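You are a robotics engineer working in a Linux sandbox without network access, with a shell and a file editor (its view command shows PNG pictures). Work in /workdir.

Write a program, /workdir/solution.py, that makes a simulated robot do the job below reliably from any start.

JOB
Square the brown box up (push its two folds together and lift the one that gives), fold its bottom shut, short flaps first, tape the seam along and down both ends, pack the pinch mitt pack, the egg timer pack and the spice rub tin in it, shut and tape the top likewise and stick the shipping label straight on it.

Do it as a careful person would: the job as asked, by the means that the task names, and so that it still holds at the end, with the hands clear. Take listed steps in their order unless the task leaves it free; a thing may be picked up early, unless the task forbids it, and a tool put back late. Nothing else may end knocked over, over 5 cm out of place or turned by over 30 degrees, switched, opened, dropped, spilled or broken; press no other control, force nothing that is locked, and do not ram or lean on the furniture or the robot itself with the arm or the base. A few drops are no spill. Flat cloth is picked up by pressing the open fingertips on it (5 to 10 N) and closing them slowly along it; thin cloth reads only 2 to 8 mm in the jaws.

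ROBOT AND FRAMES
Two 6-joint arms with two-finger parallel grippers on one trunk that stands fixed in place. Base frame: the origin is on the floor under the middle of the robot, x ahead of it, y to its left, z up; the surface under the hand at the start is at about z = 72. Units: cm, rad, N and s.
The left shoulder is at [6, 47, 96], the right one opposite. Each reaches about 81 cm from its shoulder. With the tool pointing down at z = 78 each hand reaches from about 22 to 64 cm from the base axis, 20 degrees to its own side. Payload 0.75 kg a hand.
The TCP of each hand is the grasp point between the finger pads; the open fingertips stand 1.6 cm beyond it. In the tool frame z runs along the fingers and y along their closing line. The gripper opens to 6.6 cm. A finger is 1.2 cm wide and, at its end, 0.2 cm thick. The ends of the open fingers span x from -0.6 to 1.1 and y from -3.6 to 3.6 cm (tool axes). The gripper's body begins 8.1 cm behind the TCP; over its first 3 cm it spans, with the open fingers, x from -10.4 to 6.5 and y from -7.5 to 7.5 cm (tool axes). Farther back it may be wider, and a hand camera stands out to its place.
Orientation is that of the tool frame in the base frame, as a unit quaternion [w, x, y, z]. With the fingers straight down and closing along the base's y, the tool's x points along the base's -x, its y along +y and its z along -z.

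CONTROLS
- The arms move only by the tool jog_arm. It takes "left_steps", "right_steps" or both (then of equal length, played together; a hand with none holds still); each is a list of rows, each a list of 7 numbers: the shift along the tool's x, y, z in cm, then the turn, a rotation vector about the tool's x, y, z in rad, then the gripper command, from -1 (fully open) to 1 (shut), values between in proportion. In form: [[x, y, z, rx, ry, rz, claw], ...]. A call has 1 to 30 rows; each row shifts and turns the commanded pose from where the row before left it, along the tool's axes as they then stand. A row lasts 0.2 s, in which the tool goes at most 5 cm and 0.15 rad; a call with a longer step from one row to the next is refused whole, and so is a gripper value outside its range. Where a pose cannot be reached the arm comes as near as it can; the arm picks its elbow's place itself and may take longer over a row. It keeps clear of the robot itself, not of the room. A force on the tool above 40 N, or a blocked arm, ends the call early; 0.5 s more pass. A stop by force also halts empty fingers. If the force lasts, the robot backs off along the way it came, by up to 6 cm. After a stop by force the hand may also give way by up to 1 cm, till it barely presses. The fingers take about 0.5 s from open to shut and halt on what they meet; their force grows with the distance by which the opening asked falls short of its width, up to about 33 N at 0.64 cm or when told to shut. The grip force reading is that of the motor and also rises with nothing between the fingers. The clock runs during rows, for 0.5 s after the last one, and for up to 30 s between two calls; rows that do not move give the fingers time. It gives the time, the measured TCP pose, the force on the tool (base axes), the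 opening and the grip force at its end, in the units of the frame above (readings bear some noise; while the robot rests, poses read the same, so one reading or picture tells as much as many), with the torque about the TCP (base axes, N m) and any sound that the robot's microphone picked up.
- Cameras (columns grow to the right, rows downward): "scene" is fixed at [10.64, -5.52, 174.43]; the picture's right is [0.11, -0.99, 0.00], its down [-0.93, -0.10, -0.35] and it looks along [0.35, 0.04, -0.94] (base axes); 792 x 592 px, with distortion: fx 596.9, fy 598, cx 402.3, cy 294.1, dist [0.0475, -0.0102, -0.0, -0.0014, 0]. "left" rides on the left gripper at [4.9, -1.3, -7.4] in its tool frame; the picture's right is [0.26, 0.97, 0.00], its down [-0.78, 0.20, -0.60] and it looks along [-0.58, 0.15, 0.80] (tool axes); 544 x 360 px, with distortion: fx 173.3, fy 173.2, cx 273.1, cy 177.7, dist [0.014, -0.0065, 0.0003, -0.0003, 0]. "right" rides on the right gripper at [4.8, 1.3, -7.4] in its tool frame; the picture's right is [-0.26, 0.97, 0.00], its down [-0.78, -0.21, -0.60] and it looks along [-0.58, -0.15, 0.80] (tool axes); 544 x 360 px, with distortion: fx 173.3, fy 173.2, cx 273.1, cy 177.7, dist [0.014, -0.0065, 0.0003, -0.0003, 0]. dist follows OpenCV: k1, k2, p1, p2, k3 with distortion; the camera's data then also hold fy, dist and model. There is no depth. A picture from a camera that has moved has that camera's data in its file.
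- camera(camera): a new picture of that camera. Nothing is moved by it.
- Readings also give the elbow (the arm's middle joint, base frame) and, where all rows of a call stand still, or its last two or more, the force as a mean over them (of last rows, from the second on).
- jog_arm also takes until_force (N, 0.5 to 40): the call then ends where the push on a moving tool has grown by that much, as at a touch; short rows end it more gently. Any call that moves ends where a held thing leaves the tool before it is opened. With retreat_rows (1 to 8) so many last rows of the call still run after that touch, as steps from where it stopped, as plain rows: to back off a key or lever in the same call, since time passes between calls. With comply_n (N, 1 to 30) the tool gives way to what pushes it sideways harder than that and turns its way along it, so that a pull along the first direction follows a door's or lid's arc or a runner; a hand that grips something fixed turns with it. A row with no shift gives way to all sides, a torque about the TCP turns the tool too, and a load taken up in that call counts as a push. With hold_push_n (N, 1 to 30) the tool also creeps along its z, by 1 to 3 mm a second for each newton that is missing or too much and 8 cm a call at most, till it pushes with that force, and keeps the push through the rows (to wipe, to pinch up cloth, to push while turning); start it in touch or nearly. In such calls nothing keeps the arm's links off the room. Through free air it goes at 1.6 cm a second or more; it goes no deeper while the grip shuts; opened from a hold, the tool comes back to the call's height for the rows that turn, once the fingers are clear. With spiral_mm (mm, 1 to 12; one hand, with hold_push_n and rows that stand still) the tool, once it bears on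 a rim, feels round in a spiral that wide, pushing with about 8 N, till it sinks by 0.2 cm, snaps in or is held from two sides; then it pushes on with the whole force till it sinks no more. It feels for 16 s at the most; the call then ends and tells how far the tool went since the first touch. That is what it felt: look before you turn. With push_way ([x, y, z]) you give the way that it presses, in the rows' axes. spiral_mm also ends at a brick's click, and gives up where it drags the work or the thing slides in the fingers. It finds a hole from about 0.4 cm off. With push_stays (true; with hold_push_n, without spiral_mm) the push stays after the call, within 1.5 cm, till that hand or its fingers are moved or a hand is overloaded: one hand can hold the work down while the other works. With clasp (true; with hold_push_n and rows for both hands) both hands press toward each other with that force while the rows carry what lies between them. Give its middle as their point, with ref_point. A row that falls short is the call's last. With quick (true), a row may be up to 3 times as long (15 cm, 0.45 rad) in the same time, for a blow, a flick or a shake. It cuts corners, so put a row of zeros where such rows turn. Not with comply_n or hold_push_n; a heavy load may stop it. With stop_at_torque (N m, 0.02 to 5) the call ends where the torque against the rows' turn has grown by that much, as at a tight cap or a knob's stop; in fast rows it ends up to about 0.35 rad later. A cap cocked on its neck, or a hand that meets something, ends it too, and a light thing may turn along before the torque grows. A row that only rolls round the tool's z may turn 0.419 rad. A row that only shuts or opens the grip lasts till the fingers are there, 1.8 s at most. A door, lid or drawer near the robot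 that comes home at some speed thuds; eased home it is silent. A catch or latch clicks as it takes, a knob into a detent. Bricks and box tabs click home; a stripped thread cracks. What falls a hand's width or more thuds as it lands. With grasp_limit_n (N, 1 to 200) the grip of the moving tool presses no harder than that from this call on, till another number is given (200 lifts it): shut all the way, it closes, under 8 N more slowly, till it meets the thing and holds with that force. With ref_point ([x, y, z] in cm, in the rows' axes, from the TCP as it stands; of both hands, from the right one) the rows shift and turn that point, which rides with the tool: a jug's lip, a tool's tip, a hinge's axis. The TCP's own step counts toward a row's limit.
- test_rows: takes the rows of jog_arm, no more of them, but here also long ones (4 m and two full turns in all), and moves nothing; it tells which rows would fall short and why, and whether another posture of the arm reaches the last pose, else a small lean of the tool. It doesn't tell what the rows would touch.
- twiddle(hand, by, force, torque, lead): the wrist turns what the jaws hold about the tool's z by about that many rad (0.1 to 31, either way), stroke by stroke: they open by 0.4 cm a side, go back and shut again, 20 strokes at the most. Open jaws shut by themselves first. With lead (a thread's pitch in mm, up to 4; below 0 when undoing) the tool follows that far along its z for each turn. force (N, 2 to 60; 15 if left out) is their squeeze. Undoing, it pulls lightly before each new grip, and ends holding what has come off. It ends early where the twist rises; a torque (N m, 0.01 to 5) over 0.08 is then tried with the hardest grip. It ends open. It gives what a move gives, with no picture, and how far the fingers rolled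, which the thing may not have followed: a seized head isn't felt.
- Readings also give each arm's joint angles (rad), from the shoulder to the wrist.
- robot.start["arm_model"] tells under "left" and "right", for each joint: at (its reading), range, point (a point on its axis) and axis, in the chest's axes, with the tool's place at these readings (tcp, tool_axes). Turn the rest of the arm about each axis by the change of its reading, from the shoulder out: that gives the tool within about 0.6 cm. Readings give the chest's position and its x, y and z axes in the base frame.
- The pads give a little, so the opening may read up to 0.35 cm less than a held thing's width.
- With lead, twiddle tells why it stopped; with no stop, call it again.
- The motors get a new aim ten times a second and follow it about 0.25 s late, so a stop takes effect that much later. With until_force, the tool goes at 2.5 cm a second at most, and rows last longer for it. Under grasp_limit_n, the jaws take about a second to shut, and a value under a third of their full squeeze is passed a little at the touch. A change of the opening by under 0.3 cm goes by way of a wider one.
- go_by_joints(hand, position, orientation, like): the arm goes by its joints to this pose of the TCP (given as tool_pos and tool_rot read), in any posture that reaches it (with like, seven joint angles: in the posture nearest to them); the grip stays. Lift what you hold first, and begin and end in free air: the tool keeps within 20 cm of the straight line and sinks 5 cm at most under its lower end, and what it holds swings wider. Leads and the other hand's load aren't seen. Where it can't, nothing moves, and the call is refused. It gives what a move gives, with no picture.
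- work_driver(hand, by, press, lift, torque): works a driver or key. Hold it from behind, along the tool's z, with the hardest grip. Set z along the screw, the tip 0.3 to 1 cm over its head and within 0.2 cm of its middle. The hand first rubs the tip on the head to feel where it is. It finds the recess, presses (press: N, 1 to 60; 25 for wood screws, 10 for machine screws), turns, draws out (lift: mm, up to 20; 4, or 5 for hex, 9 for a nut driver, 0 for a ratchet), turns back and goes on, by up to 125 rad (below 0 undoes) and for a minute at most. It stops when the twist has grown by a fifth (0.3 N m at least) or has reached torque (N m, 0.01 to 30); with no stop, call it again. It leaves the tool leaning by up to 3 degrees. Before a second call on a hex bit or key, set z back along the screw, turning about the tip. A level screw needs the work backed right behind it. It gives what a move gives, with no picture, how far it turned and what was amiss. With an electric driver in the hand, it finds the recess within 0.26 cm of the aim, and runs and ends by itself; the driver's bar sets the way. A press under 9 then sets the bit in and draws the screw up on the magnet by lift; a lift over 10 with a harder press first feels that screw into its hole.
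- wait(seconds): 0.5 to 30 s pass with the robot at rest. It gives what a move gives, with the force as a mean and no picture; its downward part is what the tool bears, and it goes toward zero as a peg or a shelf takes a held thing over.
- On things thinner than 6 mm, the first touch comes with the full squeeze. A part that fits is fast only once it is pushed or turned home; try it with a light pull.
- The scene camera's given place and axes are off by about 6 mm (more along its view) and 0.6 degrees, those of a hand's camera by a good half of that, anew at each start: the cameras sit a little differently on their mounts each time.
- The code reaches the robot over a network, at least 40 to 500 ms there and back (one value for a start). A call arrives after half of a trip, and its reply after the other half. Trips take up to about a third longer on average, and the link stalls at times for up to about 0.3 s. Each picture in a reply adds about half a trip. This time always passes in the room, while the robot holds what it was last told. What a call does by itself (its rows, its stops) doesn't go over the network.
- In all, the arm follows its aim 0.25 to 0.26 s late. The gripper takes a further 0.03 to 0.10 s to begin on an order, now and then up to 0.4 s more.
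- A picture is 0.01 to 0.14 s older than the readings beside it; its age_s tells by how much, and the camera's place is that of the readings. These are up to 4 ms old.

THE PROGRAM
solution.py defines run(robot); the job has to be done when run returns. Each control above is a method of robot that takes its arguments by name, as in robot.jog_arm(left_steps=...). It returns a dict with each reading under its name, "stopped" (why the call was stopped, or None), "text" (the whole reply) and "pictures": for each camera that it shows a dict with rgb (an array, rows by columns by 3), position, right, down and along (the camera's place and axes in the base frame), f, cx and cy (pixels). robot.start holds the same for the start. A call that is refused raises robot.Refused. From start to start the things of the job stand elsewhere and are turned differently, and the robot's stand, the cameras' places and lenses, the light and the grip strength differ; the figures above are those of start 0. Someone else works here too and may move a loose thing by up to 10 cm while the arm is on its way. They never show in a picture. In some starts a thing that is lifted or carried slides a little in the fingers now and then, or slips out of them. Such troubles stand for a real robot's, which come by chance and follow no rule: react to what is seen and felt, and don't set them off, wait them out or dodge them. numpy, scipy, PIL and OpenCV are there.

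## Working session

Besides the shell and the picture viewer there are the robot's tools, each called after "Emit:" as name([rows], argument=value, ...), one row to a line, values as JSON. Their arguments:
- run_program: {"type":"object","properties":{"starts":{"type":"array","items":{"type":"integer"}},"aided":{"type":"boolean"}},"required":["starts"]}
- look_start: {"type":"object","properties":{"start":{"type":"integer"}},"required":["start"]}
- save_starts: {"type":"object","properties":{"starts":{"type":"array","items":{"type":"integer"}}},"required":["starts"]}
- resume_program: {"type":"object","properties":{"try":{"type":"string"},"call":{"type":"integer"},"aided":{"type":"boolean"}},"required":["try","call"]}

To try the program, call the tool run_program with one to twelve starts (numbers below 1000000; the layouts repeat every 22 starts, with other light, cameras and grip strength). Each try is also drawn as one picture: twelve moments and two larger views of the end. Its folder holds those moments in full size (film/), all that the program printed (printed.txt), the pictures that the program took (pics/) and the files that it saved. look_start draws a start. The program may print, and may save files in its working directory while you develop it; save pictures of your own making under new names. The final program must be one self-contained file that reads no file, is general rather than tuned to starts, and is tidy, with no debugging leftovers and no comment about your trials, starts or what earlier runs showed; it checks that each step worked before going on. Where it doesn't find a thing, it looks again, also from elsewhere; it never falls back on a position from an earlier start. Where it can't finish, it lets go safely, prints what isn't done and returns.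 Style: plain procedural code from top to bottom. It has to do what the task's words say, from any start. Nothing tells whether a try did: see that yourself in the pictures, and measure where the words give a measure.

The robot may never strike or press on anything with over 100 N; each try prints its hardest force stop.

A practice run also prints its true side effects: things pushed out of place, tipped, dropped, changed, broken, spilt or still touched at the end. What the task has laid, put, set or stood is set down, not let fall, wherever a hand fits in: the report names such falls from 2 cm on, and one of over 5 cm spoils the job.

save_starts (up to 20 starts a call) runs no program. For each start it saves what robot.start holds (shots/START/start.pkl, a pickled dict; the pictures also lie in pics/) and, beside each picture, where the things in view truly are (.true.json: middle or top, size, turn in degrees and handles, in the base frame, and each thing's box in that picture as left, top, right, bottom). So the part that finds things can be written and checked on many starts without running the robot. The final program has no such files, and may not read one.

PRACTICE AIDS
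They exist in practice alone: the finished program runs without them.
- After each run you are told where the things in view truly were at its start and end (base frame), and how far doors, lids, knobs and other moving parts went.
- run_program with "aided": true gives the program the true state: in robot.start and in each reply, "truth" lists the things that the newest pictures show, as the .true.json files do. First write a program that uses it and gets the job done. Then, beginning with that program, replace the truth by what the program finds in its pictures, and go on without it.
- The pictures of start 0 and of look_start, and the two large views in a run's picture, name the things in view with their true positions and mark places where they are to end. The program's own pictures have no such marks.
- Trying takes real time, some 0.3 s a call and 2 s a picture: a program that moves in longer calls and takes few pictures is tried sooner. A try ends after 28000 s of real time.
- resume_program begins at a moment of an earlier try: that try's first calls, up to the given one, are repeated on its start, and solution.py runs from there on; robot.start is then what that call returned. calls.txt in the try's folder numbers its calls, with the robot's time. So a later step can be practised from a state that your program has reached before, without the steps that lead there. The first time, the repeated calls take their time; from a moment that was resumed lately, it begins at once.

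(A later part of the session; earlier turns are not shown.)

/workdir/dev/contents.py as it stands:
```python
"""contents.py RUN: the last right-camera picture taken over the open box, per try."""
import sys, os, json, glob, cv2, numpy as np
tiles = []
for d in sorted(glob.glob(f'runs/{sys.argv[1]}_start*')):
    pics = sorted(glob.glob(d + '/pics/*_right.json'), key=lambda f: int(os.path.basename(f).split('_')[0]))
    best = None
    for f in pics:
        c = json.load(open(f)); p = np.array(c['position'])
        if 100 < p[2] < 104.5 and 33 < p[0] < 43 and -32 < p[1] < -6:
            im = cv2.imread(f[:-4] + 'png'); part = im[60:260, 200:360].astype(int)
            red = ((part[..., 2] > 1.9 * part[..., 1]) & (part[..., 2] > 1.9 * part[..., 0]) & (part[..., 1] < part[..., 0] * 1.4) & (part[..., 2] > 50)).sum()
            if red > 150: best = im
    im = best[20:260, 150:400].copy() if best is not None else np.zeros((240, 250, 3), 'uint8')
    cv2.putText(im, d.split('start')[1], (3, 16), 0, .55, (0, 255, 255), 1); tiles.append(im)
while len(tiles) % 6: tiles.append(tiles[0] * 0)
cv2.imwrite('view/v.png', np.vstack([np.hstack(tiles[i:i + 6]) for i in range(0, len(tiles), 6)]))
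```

View /workdir/view/v.png

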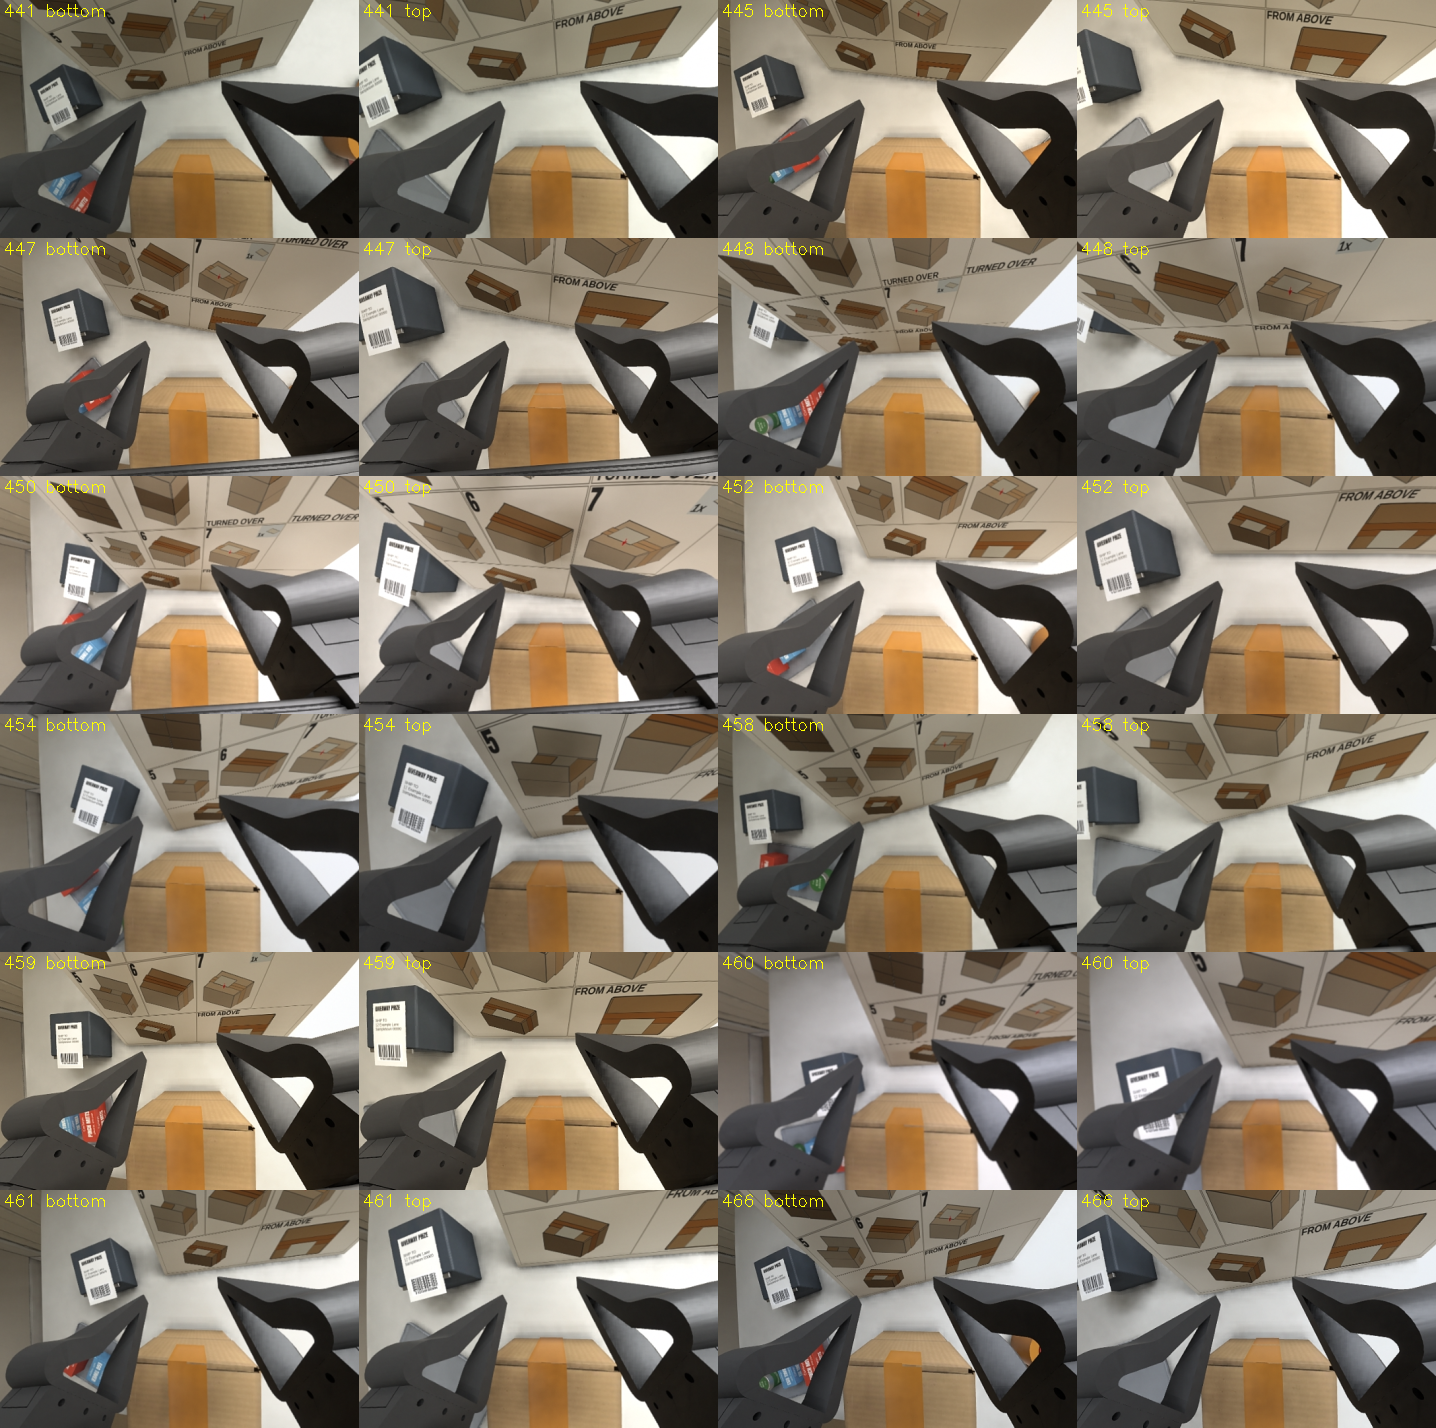

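```bash
cd /workdir && sed -n 2209,2330p solution.py
```

```text
def take_thing(hand, name, lean):
    """Picks a thing up, with this lean of the hand."""
    by = V(0, 0, 0, 0)

    def above(place):
        note_thing(name, place)
        score, by[2], _ = best_grasp(hand, name, place, [lean])
        if score <= 0:
            raise Trouble('the %s hand cannot get at the %s' % (hand, name))
        return ease(hand, from_above(thing_grasp(name, place + by, lean)), room([name]), 6.6)[1], 6.6

    place = hover_over(name, hand, above, find_thing, S[name], name) + by
    tool = thing_grasp(name, place, lean)
    move(**{hand: shifted(tool, UP * 3.5)}, step=1.5)
    settle(hand, within=0.12)
    seen = find_thing([look(hand)], place, 12, name)
    if seen is None and not S['goes']:
        raise Trouble('the %s does not show between the fingers' % name)
    if seen is not None and np.hypot(*(seen - place)[:2]) > 1.5:
        raise Trouble('the %s has been moved' % name)
    move(**{hand: tool}, step=1)
    set_grip(hand, 0)
    check_grip(hand, name, SIZES[name][1] - 0.7, SIZES[name][1] + 0.3)
    del S['room'][name]
    S['held'][hand] = (thing_points(name, place) - tool[0]) @ tool[1]
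    S['put back'][hand] = lambda: set_thing(hand, name, place, lean)
    move(**{hand: shifted(tool, UP * 8)}, step=1.5)
    check_grip(hand, name, SIZES[name][1] - 0.7, SIZES[name][1] + 0.3)


def set_thing(hand, name, place, lean, height=9):
    """Sets the held thing down, coming from a height."""
    way = from_above(thing_grasp(name, place + V(0, 0, 0, 0.15), lean), height)
    travel(hand, ease(hand, way)[1])
    settle(hand)
    check_grip(hand, name, SIZES[name][1] - 0.7, SIZES[name][1] + 0.3)
    if in_box(place):
        check_box_unmoved()
    move(**{hand: shifted(way[1], UP * 1.5)}, step=1.5)
    move(**{hand: way[1]}, step=0.5, until_force=20)
    forget_load(hand)
    set_grip(hand, 6.6)
    note_thing(name, place)
    move(**{hand: way[0]}, step=1.5)


def relay_plan(hand, name):
    """How easily a hand can set a thing down where the right takes it well, that place, and the hand's lean."""
    blocks, best = room([name]), (0, None, None)
    leans = {lean: best_grasp(hand, name, S[name], [lean])[0] for lean in (0, 15, 30, 42, -15, 55, -30)}
    if max(leans.values()) <= 0.03:
        return best
    for x, y in sorted(itertools.product(range(30, 52, 3), range(-15, 13, 3)), key=lambda p: np.hypot(p[0] - 36, p[1] + 2)):
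        for heading in np.radians(range(0, 360, 30)):
            spot = V(x, y, heading, TABLE)
            on_table = cv2.pointPolygonTest(S['known table'], (x, y), True) > 4
            if not on_table or clearance(thing_points(name, spot), room([name, 'table'])) < 1.5:
                continue
            takes = best_grasp('right', name, spot, [BERTHS[name][2]])[0]
            for lean, picks in leans.items():
                if min(takes, picks) > best[0] + 0.03:
                    sets = ease(hand, from_above(thing_grasp(name, spot, lean)), blocks, 6.6)[0]
                    best = max(best, (min(takes, picks, sets), spot, lean), key=lambda entry: entry[0])
        if best[0] > min(0.48, max(leans.values()) - 0.04):
            break
    return best


def berth(name, box):
    """A thing's place in the box. The hand leans toward the box's middle."""
    middle, _, across = box_axes(box)
    side, height, _ = BERTHS[name]
    return V(*(middle + across * side)[:2], box[2] - np.sign(side) * np.pi / 2, TABLE + height)


def make_room_to_pack():
    """Slides the open box to the right, so that things can be passed from hand to hand on the table beside it."""
    def ease_at(place):
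        ways = [from_above(thing_grasp(name, berth(name, place), BERTHS[name][2]), 21 - BERTHS[name][1]) for name in BERTHS]
        return min(ease('right', way, room(['box']), 6.6)[0] + 0.3 for way in ways)

    if S['goes']:
        find_box((S['box'], S['stance']))
    tray = footprint(S['tray'], TRAY[0] / 2, TRAY[0] / 2, TRAY[1] / 2)[:, 1].min()
    wanted = min(tray - 27, -17, *[S[name][1] - 20 for name in SIZES if name in S['room']])
    bring_box(best_place(V(38, wanted, 0), (36, 38), range(-32, -14), (0,), ease_at, 3.5), 2, 6)


def put_in(name):
    """Puts a thing in the box; if the right hand cannot take it well where it stands, it is set down elsewhere first."""
    lean = BERTHS[name][2]
    direct = best_grasp('right', name, S[name], [lean])[0]
    if direct < 0.45:
        (score, spot, first_lean), hand = max(((relay_plan(hand, name), hand) for hand in HANDS), key=lambda plan: plan[0][0])
        if score > max(direct, 0):
            park(HANDS[hand == 'left'])
            take_thing(hand, name, first_lean)
            set_thing(hand, name, spot, first_lean)
    park('left')
    take_thing('right', name, lean)
    set_thing('right', name, berth(name, S['box']), lean, 21 - BERTHS[name][1])
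    if contrast([look('right')], thing_shape(name, creases=False)(S[name]), TONES[name]) < 0.25:
        raise Trouble('the %s does not show in the box' % name)


def look_things_over(name):
    """Finds a thing anew, and with it the tray and the other things that are still to be packed."""
    note_thing(name, look_for(name, 'left' if S[name][1] > 0 else 'right', find_thing, S[name], 14, name))
    cams = [watch('left', standing(S['tray'])[1], 29)]
    for other in SIZES:
        place = find_thing(cams, S[other], 14, other) if other != name and other in S['room'] else None
        if place is not None:
            note_thing(other, place)
    place = find_tray(cams + [look('scene')], S['tray'], 6)
    if place is not None:
        note_tray(place)


def pack(name):
    if S['goes']:
        look_things_over(name)
    if not in_box(S[name]):
```

Emit:
run_program(starts=[484,486,487,490,493,495,497,499,500,501,504,511])

```text
start 484: the program ran to its end; ended at 1787 s after 747 calls; force stops 0; side effects: none; picture: runs/117_start484/film.png
truly, at the start (base frame, cm): brown box middle [42.2, -10.5, 72.2], turned -104.0 degrees; pinch mitt pack middle [43.0, 27.9, 74.4], turned 145.0 degrees; brown box inside top [37.9, -9.4, 80.3], turned -104.0 degrees; egg timer pack middle [38.3, 20.2, 74.2], turned 148.0 degrees; spice rub tin middle [33.5, 12.4, 74.4], turned 148.0 degrees; shipping label middle [68.7, 14.7, 79.5], turned -86.0 degrees; prize tray middle [38.3, 20.2, 72.4], turned 148.0 degrees; brown box left bottom flap middle [34.7, -4.5, 72.8], turned to 0.0 degrees (shut 90.0, open 0.0); brown box front bottom flap middle [33.3, -8.3, 72.2], turned to -0.0 degrees (shut 90.0, open 0.0); brown box left wall middle [43.2,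 -6.7, 72.8], turned to 2.0 degrees (shut 90.0, open 0.0); brown box back bottom flap middle [29.4, -23.7, 73.1], turned to 0.0 degrees (shut 90.0, open 0.0); brown box back wall middle [38.2, -26.0, 73.1], turned to 178.0 degrees (shut 90.0, open 0.0); brown box left top flap middle [51.7, -8.8, 72.8], turned to 0.0 degrees (shut 90.0, open 0.0); brown box front top flap middle [51.0, -12.8, 72.2], turned to 0.0 degrees (shut 90.0, open 0.0); brown box back top flap middle [47.0, -28.3, 73.1], turned to 0.0 degrees (shut 90.0, open 0.0); label feeder middle [71.2, 14.9, 75.7], turned -86.0 degrees
truly, at the end (base frame, cm): brown box middle [40.2, -5.4, 77.2], turned 6.0 degrees; shipping label middle [40.7, -9.7, 82.5], turned -85.0 degrees; brown box back top flap middle [41.5, -17.6, 82.3], turned to 89.9 degrees (shut 90.0, open 0.0); brown box left top flap middle [33.0, -14.4, 81.9], turned to 90.0 degrees (shut 90.0, open 0.0); brown box back wall middle [42.0, -21.7, 77.2], turned to 90.3 degrees (shut 90.0, open 0.0); brown box left wall middle [29.0, -14.8, 77.2], turned to 89.7 degrees (shut 90.0, open 0.0); brown box front top flap middle [40.6, -9.5, 82.3], turned to 90.3 degrees (shut 90.0, open 0.0); red tape gun middle [41.5, -45.9, 74.9], turned -20.0 degrees; prize tray middle [38.3, 20.6, 72.4], turned 149.0 degrees; brown box right top flap middle [49.2, -12.7, 81.9], turned to 90.0 degrees (shut 90.0, open 0.0); brown box right wall middle [53.2, -12.3, 77.2], turned to 89.7 degrees (shut 90.0, open 0.0)
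truly, parts that move: brown box left bottom flap turns from 90 (shut) to 0 (open) degrees: 0 at the start, 0 to 135.8 on the way, 89.7 at the end; brown box front bottom flap turns from 90 (shut) to 0 (open) degrees: -0 at the start, -0.2 to 90.3 on the way, 90 at the end; brown box left wall turns from 90 (shut) to 0 (open) degrees: 2 at the start, 2 to 135 on the way, 89.7 at the end; brown box back bottom flap turns from 90 (shut) to 0 (open) degrees: 0 at the start, -6.8 to 90.3 on the way, 90 at the end; brown box back wall turns from 90 (shut) to 0 (open) degrees: 178 at the start, 45 to 178 on the way, 90.3 at the end; brown box left top flap turns from 90 (shut) to 0 (open) degrees: 0 at the start, 0 to 135.8 on the way, 90 at the end; brown box front top flap turns from 90 (shut) to 0 (open) degrees: 0 at the start, -2 to 90.3 on the way, 90.3 at the end; brown box back top flap turns from 90 (shut) to 0 (open) degrees: 0 at the start, -0.8 to 90.3 on the way, 89.9 at the end
Trouble: no tape came off the roll on the far end
The box is packed, taped and labelled.

start 486: the program ran to its end; ended at 2149 s after 910 calls; force stops 0; side effects: none; picture: runs/117_start486/film.png
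truly, at the start (base frame, cm): brown box middle [42.2, -13.0, 72.2], turned -94.0 degrees; pinch mitt pack middle [35.6, 18.2, 74.4], turned -26.0 degrees; brown box inside top [37.7, -12.7, 80.3], turned -94.0 degrees; egg timer pack middle [39.0, 26.5, 74.2], turned -22.0 degrees; spice rub tin middle [42.5, 35.0, 74.4], turned -22.0 degrees; shipping label middle [63.4, 14.7, 79.5], turned -59.0 degrees; prize tray middle [39.0, 26.5, 72.4], turned -22.0 degrees; brown box left bottom flap middle [33.7, -8.4, 72.8], turned to 0.0 degrees (shut 90.0, open 0.0); brown box front bottom flap middle [33.0, -12.4, 72.2], turned to 0.0 degrees (shut 90.0, open 0.0); label feeder middle [65.6, 16.0, 75.7], turned -59.0 degrees; brown box left wall middle [42.4, -9.0, 72.8], turned to 2.0 degrees (shut 90.0, open 0.0); brown box back bottom flap middle [32.0, -28.3, 73.1], turned to 0.0 degrees (shut 90.0, open 0.0); brown box left top flap middle [51.2, -9.6, 72.8], turned to 0.0 degrees (shut 90.0, open 0.0); brown box back wall middle [41.1, -28.9, 73.1], turned to 178.0 degrees (shut 90.0, open 0.0); brown box front top flap middle [51.3, -13.6, 72.2], turned to 0.0 degrees (shut 90.0, open 0.0); brown box right bottom flap middle [32.1, -32.3, 72.5], turned to -0.0 degrees (shut 90.0, open 0.0)
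truly, at the end (base frame, cm): brown box middle [41.6, -6.1, 77.2], turned 2.0 degrees; shipping label middle [41.7, -10.4, 82.5], turned -87.0 degrees; brown box back top flap middle [41.9, -18.4, 82.3], turned to 89.9 degrees (shut 90.0, open 0.0); brown box left top flap middle [33.7, -14.6, 81.9], turned to 90.0 degrees (shut 90.0, open 0.0); brown box back wall middle [42.0, -22.5, 77.2], turned to 90.1 degrees (shut 90.0, open 0.0); brown box left wall middle [29.6, -14.7, 77.2], turned to 89.9 degrees (shut 90.0, open 0.0); prize tray middle [39.0, 26.5, 72.4], turned -22.0 degrees; brown box front top flap middle [41.7, -10.2, 82.3], turned to 90.3 degrees (shut 90.0, open 0.0); brown box right top flap middle [49.9, -14.1, 81.9], turned to 90.0 degrees (shut 90.0, open 0.0); red tape gun middle [39.6, -55.0, 74.9], turned 20.0 degrees; brown box back bottom flap middle [41.9, -18.4, 72.2], turned to 90.0 degrees (shut 90.0, open 0.0); brown box right wall middle [54.0, -14.0, 77.2], turned to 89.9 degrees (shut 90.0, open 0.0)
truly, parts that move: brown box left bottom flap turns from 90 (shut) to 0 (open) degrees: 0 at the start, 0 to 136.5 on the way, 89.8 at the end; brown box front bottom flap turns from 90 (shut) to 0 (open) degrees: 0 at the start, -0.1 to 90.3 on the way, 90.1 at the end; brown box left wall turns from 90 (shut) to 0 (open) degrees: 2 at the start, 2 to 135 on the way, 89.9 at the end; brown box back bottom flap turns from 90 (shut) to 0 (open) degrees: 0 at the start, -6.3 to 90.3 on the way, 90 at the end; brown box left top flap turns from 90 (shut) to 0 (open) degrees: 0 at the start, 0 to 136.1 on the way, 90 at the end; brown box back wall turns from 90 (shut) to 0 (open) degrees: 178 at the start, 45 to 178 on the way, 90.1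 at the end; brown box front top flap turns from 90 (shut) to 0 (open) degrees: 0 at the start, -0.5 to 90.3 on the way, 90.3 at the end; brown box right bottom flap turns from 90 (shut) to 0 (open) degrees: -0 at the start, -0 to 136 on the way, 89.8 at the end
Trouble: the tape has not stuck all the way
Trouble: no tape came off the roll on the far end
Trouble: the egg timer pack has been moved
The box is packed, taped and labelled.

start 487: the program ran to its end; ended at 1866 s after 792 calls; force stops 1, the hardest at 45 N; side effects: none; picture: runs/117_start487/film.png
truly, at the start (base frame, cm): brown box middle [39.9, -10.9, 72.2], turned -73.0 degrees; pinch mitt pack middle [47.4, 15.0, 74.4], turned 37.0 degrees; brown box inside top [35.6, -12.2, 80.3], turned -73.0 degrees; egg timer pack middle [41.5, 21.8, 74.2], turned 41.0 degrees; spice rub tin middle [35.5, 28.8, 74.4], turned 41.0 degrees; shipping label middle [66.6, 18.3, 79.5], turned -83.0 degrees; brown box left bottom flap middle [30.3, -9.6, 72.8], turned to 0.0 degrees (shut 90.0, open 0.0); brown box front bottom flap middle [31.1, -13.6, 72.2], turned to 0.0 degrees (shut 90.0, open 0.0); brown box left wall middle [38.7, -7.0, 72.8], turned to 2.0 degrees (shut 90.0, open 0.0); prize tray middle [41.5, 21.8, 72.4], turned 41.0 degrees; brown box left top flap middle [47.0, -4.4, 72.8], turned to 0.0 degrees (shut 90.0, open 0.0); brown box front top flap middle [48.6, -8.1, 72.2], turned to 0.0 degrees (shut 90.0, open 0.0); brown box back bottom flap middle [35.9, -28.8, 73.1], turned to 0.0 degrees (shut 90.0, open 0.0); brown box back wall middle [44.6, -26.1, 73.1], turned to 178.0 degrees (shut 90.0, open 0.0); brown box right bottom flap middle [37.5, -32.6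, 72.5], turned to -0.0 degrees (shut 90.0, open 0.0); label feeder middle [69.2, 18.6, 75.7], turned -83.0 degrees
truly, at the end (base frame, cm): brown box middle [41.0, -5.4, 77.2], turned 1.0 degrees; shipping label middle [41.0, -9.0, 82.5], turned -89.0 degrees; brown box back top flap middle [41.2, -17.7, 82.3], turned to 89.9 degrees (shut 90.0, open 0.0); brown box left top flap middle [33.0, -13.7, 81.9], turned to 90.0 degrees (shut 90.0, open 0.0); brown box back wall middle [41.2, -21.8, 77.2], turned to 90.3 degrees (shut 90.0, open 0.0); brown box left wall middle [29.0, -13.7, 77.2], turned to 89.7 degrees (shut 90.0, open 0.0); brown box front top flap middle [41.1, -9.5, 82.3], turned to 90.3 degrees (shut 90.0, open 0.0); brown box right top flap middle [49.3, -13.5, 81.9], turned to 90.0 degrees (shut 90.0, open 0.0); red tape gun middle [42.2, -49.0, 74.9], turned -7.0 degrees; prize tray middle [41.5, 21.8, 72.4], turned 41.0 degrees; brown box back bottom flap middle [41.2, -17.7, 72.2], turned to 90.0 degrees (shut 90.0, open 0.0); brown box right wall middle [53.3, -13.5, 77.2], turned to 89.7 degrees (shut 90.0, open 0.0)
truly, parts that move: brown box left bottom flap turns from 90 (shut) to 0 (open) degrees: 0 at the start, 0 to 136.3 on the way, 89.7 at the end; brown box front bottom flap turns from 90 (shut) to 0 (open) degrees: 0 at the start, -0.4 to 90.3 on the way, 90 at the end; brown box left wall turns from 90 (shut) to 0 (open) degrees: 2 at the start, 2 to 135 on the way, 89.7 at the end; brown box left top flap turns from 90 (shut) to 0 (open) degrees: 0 at the start, 0 to 135.9 on the way, 90 at the end; brown box front top flap turns from 90 (shut) to 0 (open) degrees: 0 at the start, -0.5 to 90.3 on the way, 90.3 at the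 end; brown box back bottom flap turns from 90 (shut) to 0 (open) degrees: 0 at the start, -3.5 to 90.3 on the way, 90 at the end; brown box back wall turns from 90 (shut) to 0 (open) degrees: 178 at the start, 45 to 178 on the way, 90.3 at the end; brown box right bottom flap turns from 90 (shut) to 0 (open) degrees: -0 at the start, -0 to 136.3 on the way, 89.7 at the end
Trouble: a move was stopped: stopped in row 2 (right hand): the force on the tool passed its limit at 45 N (the readings are from after the stop); the commanded pose is now the measured one
Trouble: the box did not open
Trouble: the egg timer pack does not show between the fingers
The box is packed, taped and labelled.

start 490: the program ran to its end; ended at 1666 s after 691 calls; force stops 1, the hardest at 40 N; side effects: none; picture: runs/117_start490/film.png
truly, at the start (base frame, cm): brown box middle [41.3, -8.5, 72.2], turned -90.0 degrees; pinch mitt pack middle [52.5, 29.1, 74.4], turned 77.0 degrees; brown box inside top [36.8, -8.5, 80.3], turned -90.0 degrees; egg timer pack middle [43.6, 30.5, 74.2], turned 81.0 degrees; spice rub tin middle [34.5, 32.0, 74.4], turned 81.0 degrees; shipping label middle [64.7, 21.0, 79.5], turned -90.0 degrees; prize tray middle [43.6, 30.5, 72.4], turned 81.0 degrees; brown box left bottom flap middle [32.6, -4.5, 72.8], turned to 0.0 degrees (shut 90.0, open 0.0); brown box front bottom flap middle [32.2, -8.5, 72.2], turned to 0.0 degrees (shut 90.0, open 0.0); brown box left wall middle [41.3, -4.5, 72.8], turned to 2.0 degrees (shut 90.0, open 0.0); brown box back bottom flap middle [32.2, -24.5, 73.1], turned to 0.0 degrees (shut 90.0, open 0.0); brown box left top flap middle [50.0, -4.5, 72.8], turned to 0.0 degrees (shut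 90.0, open 0.0); brown box front top flap middle [50.4, -8.5, 72.2], turned to 0.0 degrees (shut 90.0, open 0.0); brown box back wall middle [41.3, -24.5, 73.1], turned to 178.0 degrees (shut 90.0, open 0.0); label feeder middle [67.3, 21.0, 75.7], turned -90.0 degrees; brown box back top flap middle [50.4, -24.5, 73.1], turned to 0.0 degrees (shut 90.0, open 0.0)
truly, at the end (base frame, cm): brown box middle [40.1, -5.6, 77.2], turned 5.0 degrees; shipping label middle [40.3, -9.7, 82.5], turned -85.0 degrees; brown box back top flap middle [41.2, -17.9, 82.3], turned to 89.9 degrees (shut 90.0, open 0.0); brown box left top flap middle [32.7, -14.5, 81.9], turned to 90.0 degrees (shut 90.0, open 0.0); brown box back wall middle [41.5, -21.9, 77.2], turned to 90.1 degrees (shut 90.0, open 0.0); brown box left wall middle [28.7, -14.9, 77.2], turned to 89.9 degrees (shut 90.0, open 0.0); brown box front top flap middle [40.4, -9.7, 82.3], turned to 90.3 degrees (shut 90.0, open 0.0); red tape gun middle [43.0, -44.8, 74.9], turned 1.0 degrees; prize tray middle [43.6, 30.5, 72.4], turned 81.0 degrees; brown box right top flap middle [48.9, -13.1, 81.9], turned to 90.0 degrees (shut 90.0, open 0.0); brown box right wall middle [52.9, -12.7, 77.2], turned to 89.9 degrees (shut 90.0, open 0.0)
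truly, parts that move: brown box left bottom flap turns from 90 (shut) to 0 (open) degrees: 0 at the start, 0 to 136.1 on the way, 89.7 at the end; brown box front bottom flap turns from 90 (shut) to 0 (open) degrees: 0 at the start, -0.6 to 90.3 on the way, 90 at the end; brown box left wall turns from 90 (shut) to 0 (open) degrees: 2 at the start, 2 to 135 on the way, 89.9 at the end; brown box back bottom flap turns from 90 (shut) to 0 (open) degrees: 0 at the start, -8.1 to 90.3 on the way, 90 at the end; brown box left top flap turns from 90 (shut) to 0 (open) degrees: 0 at the start, 0 to 135.8 on the way, 90 at the end; brown box front top flap turns from 90 (shut) to 0 (open) degrees: 0 at the start, -0.6 to 90.3 on the way, 90.3 at the end; brown box back wall turns from 90 (shut) to 0 (open) degrees: 178 at the start, 45 to 178 on the way, 90.1 at the end; brown box back top flap turns from 90 (shut) to 0 (open) degrees: 0 at the start, -1.3 to 90.3 on the way, 89.9 at the end
Trouble: a move was stopped: stopped in row 8 (left hand): the force on the tool passed its limit at 40 N (the readings are from after the stop); the commanded pose is now the measured one
The box is packed, taped and labelled.

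start 493: the program ran to its end; ended at 1771 s after 698 calls; force stops 0; side effects: none; picture: runs/117_start493/film.png
truly, at the start (base frame, cm): brown box middle [39.0, -17.0, 72.2], turned -82.0 degrees; pinch mitt pack middle [43.5, 6.0, 74.4], turned -8.0 degrees; brown box inside top [34.6, -17.6, 80.3], turned -82.0 degrees; egg timer pack middle [44.1, 15.0, 74.2], turned -4.0 degrees; spice rub tin middle [44.8, 24.2, 74.4], turned -4.0 degrees; shipping label middle [63.0, 12.7, 79.5], turned -72.0 degrees; brown box left wall middle [38.5, -13.0, 72.8], turned to 2.0 degrees (shut 90.0, open 0.0); prize tray middle [44.1, 15.0, 72.4], turned -4.0 degrees; brown box left bottom flap middle [29.8, -14.3, 72.8], turned to 0.0 degrees (shut 90.0, open 0.0); brown box front bottom flap middle [30.0, -18.3, 72.2], turned to 0.0 degrees (shut 90.0, open 0.0); brown box left top flap middle [47.1, -11.7, 72.8], turned to 0.0 degrees (shut 90.0, open 0.0); brown box front top flap middle [48.1, -15.7, 72.2], turned to 0.0 degrees (shut 90.0, open 0.0); brown box back wall middle [41.3, -32.8, 73.1], turned to 178.0 degrees (shut 90.0, open 0.0); brown box back bottom flap middle [32.3, -34.1, 73.1], turned to 0.0 degrees (shut 90.0, open 0.0); brown box back top flap middle [50.4, -31.5, 73.1], turned to 0.0 degrees (shut 90.0, open 0.0); brown box right wall middle [41.9, -36.8, 72.5], turned to 2.0 degrees (shut 90.0, open 0.0)
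truly, at the end (base frame, cm): brown box middle [41.0, -5.8, 77.2], turned 5.0 degrees; shipping label middle [41.4, -10.2, 82.5], turned -85.0 degrees; brown box back top flap middle [42.1, -18.1, 82.3], turned to 89.9 degrees (shut 90.0, open 0.0); brown box left top flap middle [33.6, -14.7, 81.9], turned to 90.0 degrees (shut 90.0, open 0.0); brown box back wall middle [42.4, -22.1, 77.2], turned to 90.1 degrees (shut 90.0, open 0.0); brown box left wall middle [29.6, -15.0, 77.2], turned to 89.9 degrees (shut 90.0, open 0.0); brown box front top flap middle [41.4, -9.9, 82.3], turned to 90.3 degrees (shut 90.0, open 0.0); brown box back bottom flap middle [42.1, -18.1, 72.2], turned to 90.0 degrees (shut 90.0, open 0.0); red tape gun middle [44.9, -52.9, 74.9], turned 2.0 degrees; prize tray middle [44.1, 15.0, 72.4], turned -4.0 degrees
truly, parts that move: brown box left wall turns from 90 (shut) to 0 (open) degrees: 2 at the start, 2 to 135 on the way, 89.9 at the end; brown box left bottom flap turns from 90 (shut) to 0 (open) degrees: 0 at the start, 0 to 136.7 on the way, 89.8 at the end; brown box front bottom flap turns from 90 (shut) to 0 (open) degrees: 0 at the start, -0.9 to 90.3 on the way, 90 at the end; brown box left top flap turns from 90 (shut) to 0 (open) degrees: 0 at the start, 0 to 136.3 on the way, 90 at the end; brown box front top flap turns from 90 (shut) to 0 (open) degrees: 0 at the start, -2.6 to 90.3 on the way, 90.3 at the end; brown box back wall turns from 90 (shut) to 0 (open) degrees: 178 at the start, 45 to 178 on the way, 90.1 at the end; brown box back bottom flap turns from 90 (shut) to 0 (open) degrees: 0 at the start, -8.5 to 90.3 on the way, 90 at the end; brown box back top flap turns from 90 (shut) to 0 (open) degrees: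 0 at the start, -1.5 to 90.3 on the way, 89.9 at the end
The box is packed, taped and labelled.

start 495: the program ran to its end; ended at 1705 s after 657 calls; force stops 0; side effects: none; picture: runs/117_start495/film.png
truly, at the start (base frame, cm): brown box middle [39.1, -9.1, 72.2], turned -92.0 degrees; pinch mitt pack middle [35.9, 18.4, 74.4], turned -95.0 degrees; brown box inside top [34.7, -8.9, 80.3], turned -92.0 degrees; egg timer pack middle [44.9, 18.2, 74.2], turned -91.0 degrees; spice rub tin middle [54.1, 18.0, 74.4], turned -91.0 degrees; shipping label middle [65.0, 18.5, 79.5], turned -87.0 degrees; brown box left bottom flap middle [30.5, -4.8, 72.8], turned to 0.0 degrees (shut 90.0, open 0.0); brown box left wall middle [39.2, -5.1, 72.8], turned to 2.0 degrees (shut 90.0, open 0.0); brown box front bottom flap middle [30.0, -8.8, 72.2], turned to 0.0 degrees (shut 90.0, open 0.0); prize tray middle [44.9, 18.2, 72.4], turned -91.0 degrees; brown box left top flap middle [48.0, -5.3, 72.8], turned to 0.0 degrees (shut 90.0, open 0.0); brown box back bottom flap middle [29.6, -24.8, 73.1], turned to 0.0 degrees (shut 90.0, open 0.0); brown box back wall middle [38.7, -25.0, 73.1], turned to 178.0 degrees (shut 90.0, open 0.0); brown box front top flap middle [48.3, -9.3, 72.2], turned to 0.0 degrees (shut 90.0, open 0.0); brown box back top flap middle [47.8, -25.3, 73.1], turned to 0.0 degrees (shut 90.0, open 0.0); label feeder middle [67.5, 18.6, 75.7], turned -87.0 degrees
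truly, at the end (base frame, cm): brown box middle [40.5, -5.9, 77.2], turned 4.0 degrees; shipping label middle [40.6, -10.2, 82.5], turned -88.0 degrees; brown box back top flap middle [41.3, -18.2, 82.3], turned to 89.9 degrees (shut 90.0, open 0.0); brown box left top flap middle [32.9, -14.6, 81.9], turned to 90.0 degrees (shut 90.0, open 0.0); brown box back wall middle [41.5, -22.3, 77.2], turned to 90.1 degrees (shut 90.0, open 0.0); brown box left wall middle [28.8, -14.9, 77.2], turned to 89.9 degrees (shut 90.0, open 0.0); brown box front top flap middle [40.7, -10.0, 82.3], turned to 90.3 degrees (shut 90.0, open 0.0); brown box right top flap middle [49.1, -13.6, 81.9], turned to 90.0 degrees (shut 90.0, open 0.0); red tape gun middle [43.4, -48.1, 74.9], turned -23.0 degrees; prize tray middle [45.0, 18.2, 72.4], turned -91.0 degrees; brown box right wall middle [53.2, -13.4, 77.2], turned to 89.9 degrees (shut 90.0, open 0.0)
truly, parts that move: brown box left bottom flap turns from 90 (shut) to 0 (open) degrees: 0 at the start, 0 to 136.2 on the way, 89.7 at the end; brown box left wall turns from 90 (shut) to 0 (open) degrees: 2 at the start, 2 to 135 on the way, 89.9 at the end; brown box front bottom flap turns from 90 (shut) to 0 (open) degrees: 0 at the start, 0 to 90.3 on the way, 90 at the end; brown box left top flap turns from 90 (shut) to 0 (open) degrees: 0 at the start, 0 to 136.6 on the way, 90 at the end; brown box back bottom flap turns from 90 (shut) to 0 (open) degrees: 0 at the start, -3.2 to 90.3 on the way, 90 at the end; brown box back wall turns from 90 (shut) to 0 (open) degrees: 178 at the start, 45 to 178 on the way, 90.1 at the end; brown box front top flap turns from 90 (shut) to 0 (open) degrees: 0 at the start, -1.3 to 90.3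 on the way, 90.3 at the end; brown box back top flap turns from 90 (shut) to 0 (open) degrees: 0 at the start, -0.9 to 90.3 on the way, 89.9 at the end
The box is packed, taped and labelled.

start 497: the program ran to its end; ended at 1503 s after 677 calls; force stops 0; side effects: none; picture: runs/117_start497/film.png
truly, at the start (base frame, cm): pinch mitt pack middle [33.4, 18.0, 74.4], turned -101.0 degrees; brown box inside top [39.9, -10.1, 80.3], turned -112.0 degrees; egg timer pack middle [42.3, 16.8, 74.2], turned -98.0 degrees; spice rub tin middle [51.5, 15.5, 74.4], turned -98.0 degrees; shipping label middle [65.9, 12.0, 79.5], turned -74.0 degrees; brown box front bottom flap middle [35.6, -8.3, 72.2], turned to -0.0 degrees (shut 90.0, open 0.0); brown box left bottom flap middle [37.4, -4.8, 72.8], turned to 0.1 degrees (shut 90.0, open 0.0); brown box back bottom flap middle [29.5, -23.1, 73.1], turned to 0.1 degrees (shut 90.0, open 0.0); brown box left wall middle [45.5, -8.1, 72.8], turned to 2.0 degrees (shut 90.0, open 0.0); prize tray middle [42.3, 16.8, 72.4], turned -98.0 degrees; brown box back wall middle [37.9, -26.6, 73.1], turned to 178.0 degrees (shut 90.0, open 0.0); brown box left top flap middle [53.6, -11.4, 72.8], turned to 0.1 degrees (shut 90.0, open 0.0); brown box front top flap middle [52.5, -15.3, 72.2], turned to -0.0 degrees (shut 90.0, open 0.0); brown box back top flap middle [46.4, -30.1, 73.1], turned to 0.1 degrees (shut 90.0, open 0.0)
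truly, at the end (base frame, cm): brown box middle [41.1, -5.6, 77.2], turned 5.0 degrees; shipping label middle [41.1, -9.4, 82.5], turned -85.0 degrees; brown box back top flap middle [42.1, -17.9, 82.3], turned to 89.9 degrees (shut 90.0, open 0.0); brown box left top flap middle [33.6, -14.4, 81.9], turned to 90.0 degrees (shut 90.0, open 0.0); brown box back wall middle [42.4, -22.0, 77.2], turned to 90.1 degrees (shut 90.0, open 0.0); brown box left wall middle [29.6, -14.8, 77.2], turned to 89.9 degrees (shut 90.0, open 0.0); brown box front top flap middle [41.4, -9.7, 82.3], turned to 90.3 degrees (shut 90.0, open 0.0); brown box right top flap middle [49.8, -13.2, 81.9], turned to 90.0 degrees (shut 90.0, open 0.0); prize tray middle [42.3, 16.8, 72.4], turned -98.0 degrees; red tape gun middle [44.2, -57.1, 74.9], turned 10.0 degrees; brown box right wall middle [53.9, -12.8, 77.2], turned to 89.9 degrees (shut 90.0, open 0.0)
truly, parts that move: brown box front bottom flap turns from 90 (shut) to 0 (open) degrees: -0 at the start, -0.2 to 90.3 on the way, 90 at the end; brown box left bottom flap turns from 90 (shut) to 0 (open) degrees: 0.1 at the start, 0.1 to 136.7 on the way, 89.8 at the end; brown box back bottom flap turns from 90 (shut) to 0 (open) degrees: 0.1 at the start, -3.9 to 90.3 on the way, 90 at the end; brown box left wall turns from 90 (shut) to 0 (open) degrees: 2 at the start, 2 to 135 on the way, 89.9 at the end; brown box back wall turns from 90 (shut) to 0 (open) degrees: 178 at the start, 45 to 178 on the way, 90.1 at the end; brown box left top flap turns from 90 (shut) to 0 (open) degrees: 0.1 at the start, 0 to 136.3 on the way, 90 at the end; brown box front top flap turns from 90 (shut) to 0 (open) degrees: -0 at the start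, -1.5 to 90.3 on the way, 90.3 at the end; brown box back top flap turns from 90 (shut) to 0 (open) degrees: 0.1 at the start, -1.5 to 90.3 on the way, 89.9 at the end
The box is packed, taped and labelled.

start 499: the program ran to its end; ended at 1556 s after 712 calls; force stops 1, the hardest at 40 N; side effects: none; picture: runs/117_start499/film.png
truly, at the start (base frame, cm): brown box middle [41.3, -18.5, 72.2], turned -90.0 degrees; pinch mitt pack middle [50.5, 24.0, 74.4], turned 109.0 degrees; brown box inside top [36.8, -18.5, 80.3], turned -90.0 degrees; egg timer pack middle [42.2, 20.5, 74.2], turned 113.0 degrees; spice rub tin middle [33.7, 16.9, 74.4], turned 113.0 degrees; shipping label middle [64.7, 11.0, 79.5], turned -90.0 degrees; brown box left bottom flap middle [32.6, -14.5, 72.8], turned to 0.0 degrees (shut 90.0, open 0.0); brown box left wall middle [41.3, -14.5, 72.8], turned to 2.0 degrees (shut 90.0, open 0.0); brown box front bottom flap middle [32.2, -18.5, 72.2], turned to 0.0 degrees (shut 90.0, open 0.0); brown box left top flap middle [50.0, -14.5, 72.8], turned to 0.0 degrees (shut 90.0, open 0.0); brown box front top flap middle [50.4, -18.5, 72.2], turned to 0.0 degrees (shut 90.0, open 0.0); prize tray middle [42.2, 20.5, 72.4], turned 113.0 degrees; brown box back bottom flap middle [32.2, -34.5, 73.1], turned to 0.0 degrees (shut 90.0, open 0.0); brown box back wall middle [41.3, -34.5, 73.1], turned to 178.0 degrees (shut 90.0, open 0.0); brown box back top flap middle [50.4, -34.5, 73.1], turned to 0.0 degrees (shut 90.0, open 0.0)
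truly, at the end (base frame, cm): brown box middle [41.9, -5.4, 77.2], turned 1.0 degrees; shipping label middle [41.9, -9.3, 82.5], turned -88.0 degrees; brown box back top flap middle [42.3, -17.7, 82.3], turned to 89.9 degrees (shut 90.0, open 0.0); brown box left top flap middle [34.1, -13.8, 81.9], turned to 90.0 degrees (shut 90.0, open 0.0); brown box back wall middle [42.4, -21.8, 77.2], turned to 90.3 degrees (shut 90.0, open 0.0); brown box left wall middle [30.0, -13.9, 77.2], turned to 89.7 degrees (shut 90.0, open 0.0); brown box front top flap middle [42.0, -9.5, 82.3], turned to 90.3 degrees (shut 90.0, open 0.0); brown box right top flap middle [50.3, -13.4, 81.9], turned to 90.0 degrees (shut 90.0, open 0.0); prize tray middle [42.2, 20.5, 72.4], turned 113.0 degrees; red tape gun middle [42.8, -54.9, 74.9], turned 1.0 degrees; brown box right wall middle [54.4, -13.3, 77.2], turned to 89.7 degrees (shut 90.0, open 0.0)
truly, parts that move: brown box left bottom flap turns from 90 (shut) to 0 (open) degrees: 0 at the start, 0 to 136.8 on the way, 89.8 at the end; brown box left wall turns from 90 (shut) to 0 (open) degrees: 2 at the start, 2 to 135 on the way, 89.7 at the end; brown box front bottom flap turns from 90 (shut) to 0 (open) degrees: 0 at the start, -0.1 to 90.3 on the way, 90.1 at the end; brown box left top flap turns from 90 (shut) to 0 (open) degrees: 0 at the start, 0 to 136.3 on the way, 90 at the end; brown box front top flap turns from 90 (shut) to 0 (open) degrees: 0 at the start, -2.5 to 90.3 on the way, 90.3 at the end; brown box back bottom flap turns from 90 (shut) to 0 (open) degrees: 0 at the start, -8.3 to 90.3 on the way, 90.1 at the end; brown box back wall turns from 90 (shut) to 0 (open) degrees: 178 at the start, 45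 to 178 on the way, 90.3 at the end; brown box back top flap turns from 90 (shut) to 0 (open) degrees: 0 at the start, -1.7 to 90.3 on the way, 89.9 at the end
Trouble: the tape gun is not properly in the right hand
The box is packed, taped and labelled.

start 500: the program ran to its end; ended at 1875 s after 706 calls; force stops 0; side effects: none; picture: runs/117_start500/film.png
truly, at the start (base frame, cm): brown box middle [37.9, -18.1, 72.2], turned -86.0 degrees; pinch mitt pack middle [37.5, 11.3, 74.4], turned -33.0 degrees; brown box inside top [33.4, -18.4, 80.3], turned -86.0 degrees; egg timer pack middle [41.9, 19.2, 74.2], turned -29.0 degrees; spice rub tin middle [46.4, 27.2, 74.4], turned -29.0 degrees; shipping label middle [68.0, 13.5, 79.5], turned -78.0 degrees; prize tray middle [41.9, 19.2, 72.4], turned -29.0 degrees; brown box left bottom flap middle [28.9, -14.7, 72.8], turned to 0.0 degrees (shut 90.0, open 0.0); brown box left wall middle [37.6, -14.1, 72.8], turned to 2.0 degrees (shut 90.0, open 0.0); brown box front bottom flap middle [28.8, -18.7, 72.2], turned to 0.0 degrees (shut 90.0, open 0.0); brown box left top flap middle [46.3, -13.5, 72.8], turned to 0.0 degrees (shut 90.0, open 0.0); brown box front top flap middle [47.0, -17.5, 72.2], turned to 0.0 degrees (shut 90.0, open 0.0); label feeder middle [70.5, 14.0, 75.7], turned -78.0 degrees; brown box back bottom flap middle [29.9, -34.7, 73.1], turned to 0.0 degrees (shut 90.0, open 0.0); brown box back wall middle [39.0, -34.1, 73.1], turned to 178.0 degrees (shut 90.0, open 0.0)
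truly, at the end (base frame, cm): brown box middle [40.4, -5.6, 77.2], turned 4.0 degrees; shipping label middle [40.5, -10.0, 82.5], turned -86.0 degrees; brown box back top flap middle [41.3, -17.8, 82.3], turned to 89.9 degrees (shut 90.0, open 0.0); brown box left top flap middle [32.9, -14.3, 81.9], turned to 90.0 degrees (shut 90.0, open 0.0); brown box back wall middle [41.6, -21.9, 77.2], turned to 90.1 degrees (shut 90.0, open 0.0); brown box left wall middle [28.8, -14.6, 77.2], turned to 89.9 degrees (shut 90.0, open 0.0); brown box front top flap middle [40.7, -9.6, 82.3], turned to 90.3 degrees (shut 90.0, open 0.0); brown box right top flap middle [49.1, -13.1, 81.9], turned to 90.0 degrees (shut 90.0, open 0.0); prize tray middle [41.9, 19.2, 72.4], turned -29.0 degrees; red tape gun middle [42.4, -56.6, 74.9], turned -13.0 degrees; brown box right wall middle [53.1, -12.8, 77.2], turned to 89.9 degrees (shut 90.0, open 0.0)
truly, parts that move: brown box left bottom flap turns from 90 (shut) to 0 (open) degrees: 0 at the start, 0 to 136 on the way, 89.7 at the end; brown box left wall turns from 90 (shut) to 0 (open) degrees: 2 at the start, 2 to 135 on the way, 89.9 at the end; brown box front bottom flap turns from 90 (shut) to 0 (open) degrees: 0 at the start, -0.1 to 90.3 on the way, 90 at the end; brown box left top flap turns from 90 (shut) to 0 (open) degrees: 0 at the start, 0 to 136.1 on the way, 90 at the end; brown box front top flap turns from 90 (shut) to 0 (open) degrees: 0 at the start, -1 to 90.3 on the way, 90.3 at the end; brown box back bottom flap turns from 90 (shut) to 0 (open) degrees: 0 at the start, -7.2 to 90.3 on the way, 90 at the end; brown box back wall turns from 90 (shut) to 0 (open) degrees: 178 at the start, 45 to 178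 on the way, 90.1 at the end; brown box back top flap turns from 90 (shut) to 0 (open) degrees: 0 at the start, -1.6 to 90.3 on the way, 89.9 at the end
Trouble: the pinch mitt pack has been moved
The box is packed, taped and labelled.

start 501: the program ran to its end; ended at 1861 s after 729 calls; force stops 0; side effects: none; picture: runs/117_start501/film.png
truly, at the start (base frame, cm): brown box middle [38.9, -15.8, 72.2], turned -63.0 degrees; pinch mitt pack middle [35.0, 11.3, 74.4], turned -95.0 degrees; brown box inside top [34.9, -17.8, 80.3], turned -63.0 degrees; egg timer pack middle [44.0, 11.1, 74.2], turned -91.0 degrees; spice rub tin middle [53.2, 10.9, 74.4], turned -91.0 degrees; shipping label middle [66.2, 19.0, 79.5], turned -119.0 degrees; brown box left wall middle [37.1, -12.3, 72.8], turned to 2.0 degrees (shut 90.0, open 0.0); brown box left bottom flap middle [29.3, -16.2, 72.8], turned to 0.0 degrees (shut 90.0, open 0.0); brown box front bottom flap middle [30.8, -19.9, 72.2], turned to 0.0 degrees (shut 90.0, open 0.0); brown box left top flap middle [45.0, -8.4, 72.8], turned to 0.0 degrees (shut 90.0, open 0.0); brown box front top flap middle [47.1, -11.8, 72.2], turned to 0.0 degrees (shut 90.0, open 0.0); prize tray middle [44.0, 11.1, 72.4], turned -91.0 degrees; brown box back wall middle [46.1, -30.2, 73.1], turned to 178.0 degrees (shut 90.0, open 0.0); brown box back bottom flap middle [37.9, -34.2, 73.1], turned to 0.0 degrees (shut 90.0, open 0.0); brown box back top flap middle [54.3, -26.1, 73.1], turned to 0.0 degrees (shut 90.0, open 0.0); brown box right wall middle [47.9, -33.8, 72.5], turned to 2.0 degrees (shut 90.0, open 0.0)
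truly, at the end (base frame, cm): brown box middle [41.0, -6.0, 77.2], turned 1.0 degrees; shipping label middle [40.9, -10.6, 82.6], turned -88.0 degrees; brown box back top flap middle [41.2, -18.3, 82.3], turned to 89.9 degrees (shut 90.0, open 0.0); brown box left top flap middle [33.0, -14.4, 81.9], turned to 90.0 degrees (shut 90.0, open 0.0); brown box back wall middle [41.3, -22.4, 77.2], turned to 90.0 degrees (shut 90.0, open 0.0); brown box left wall middle [28.9, -14.5, 77.2], turned to 90.0 degrees (shut 90.0, open 0.0); brown box front top flap middle [41.0, -10.1, 82.3], turned to 90.3 degrees (shut 90.0, open 0.0); red tape gun middle [42.0, -51.9, 74.9], turned 3.0 degrees; brown box back bottom flap middle [41.2, -18.3, 72.2], turned to 90.0 degrees (shut 90.0, open 0.0); brown box right wall middle [53.3, -14.0, 77.2], turned to 90.0 degrees (shut 90.0, open 0.0); prize tray middle [44.0, 11.1, 72.4], turned -91.0 degrees
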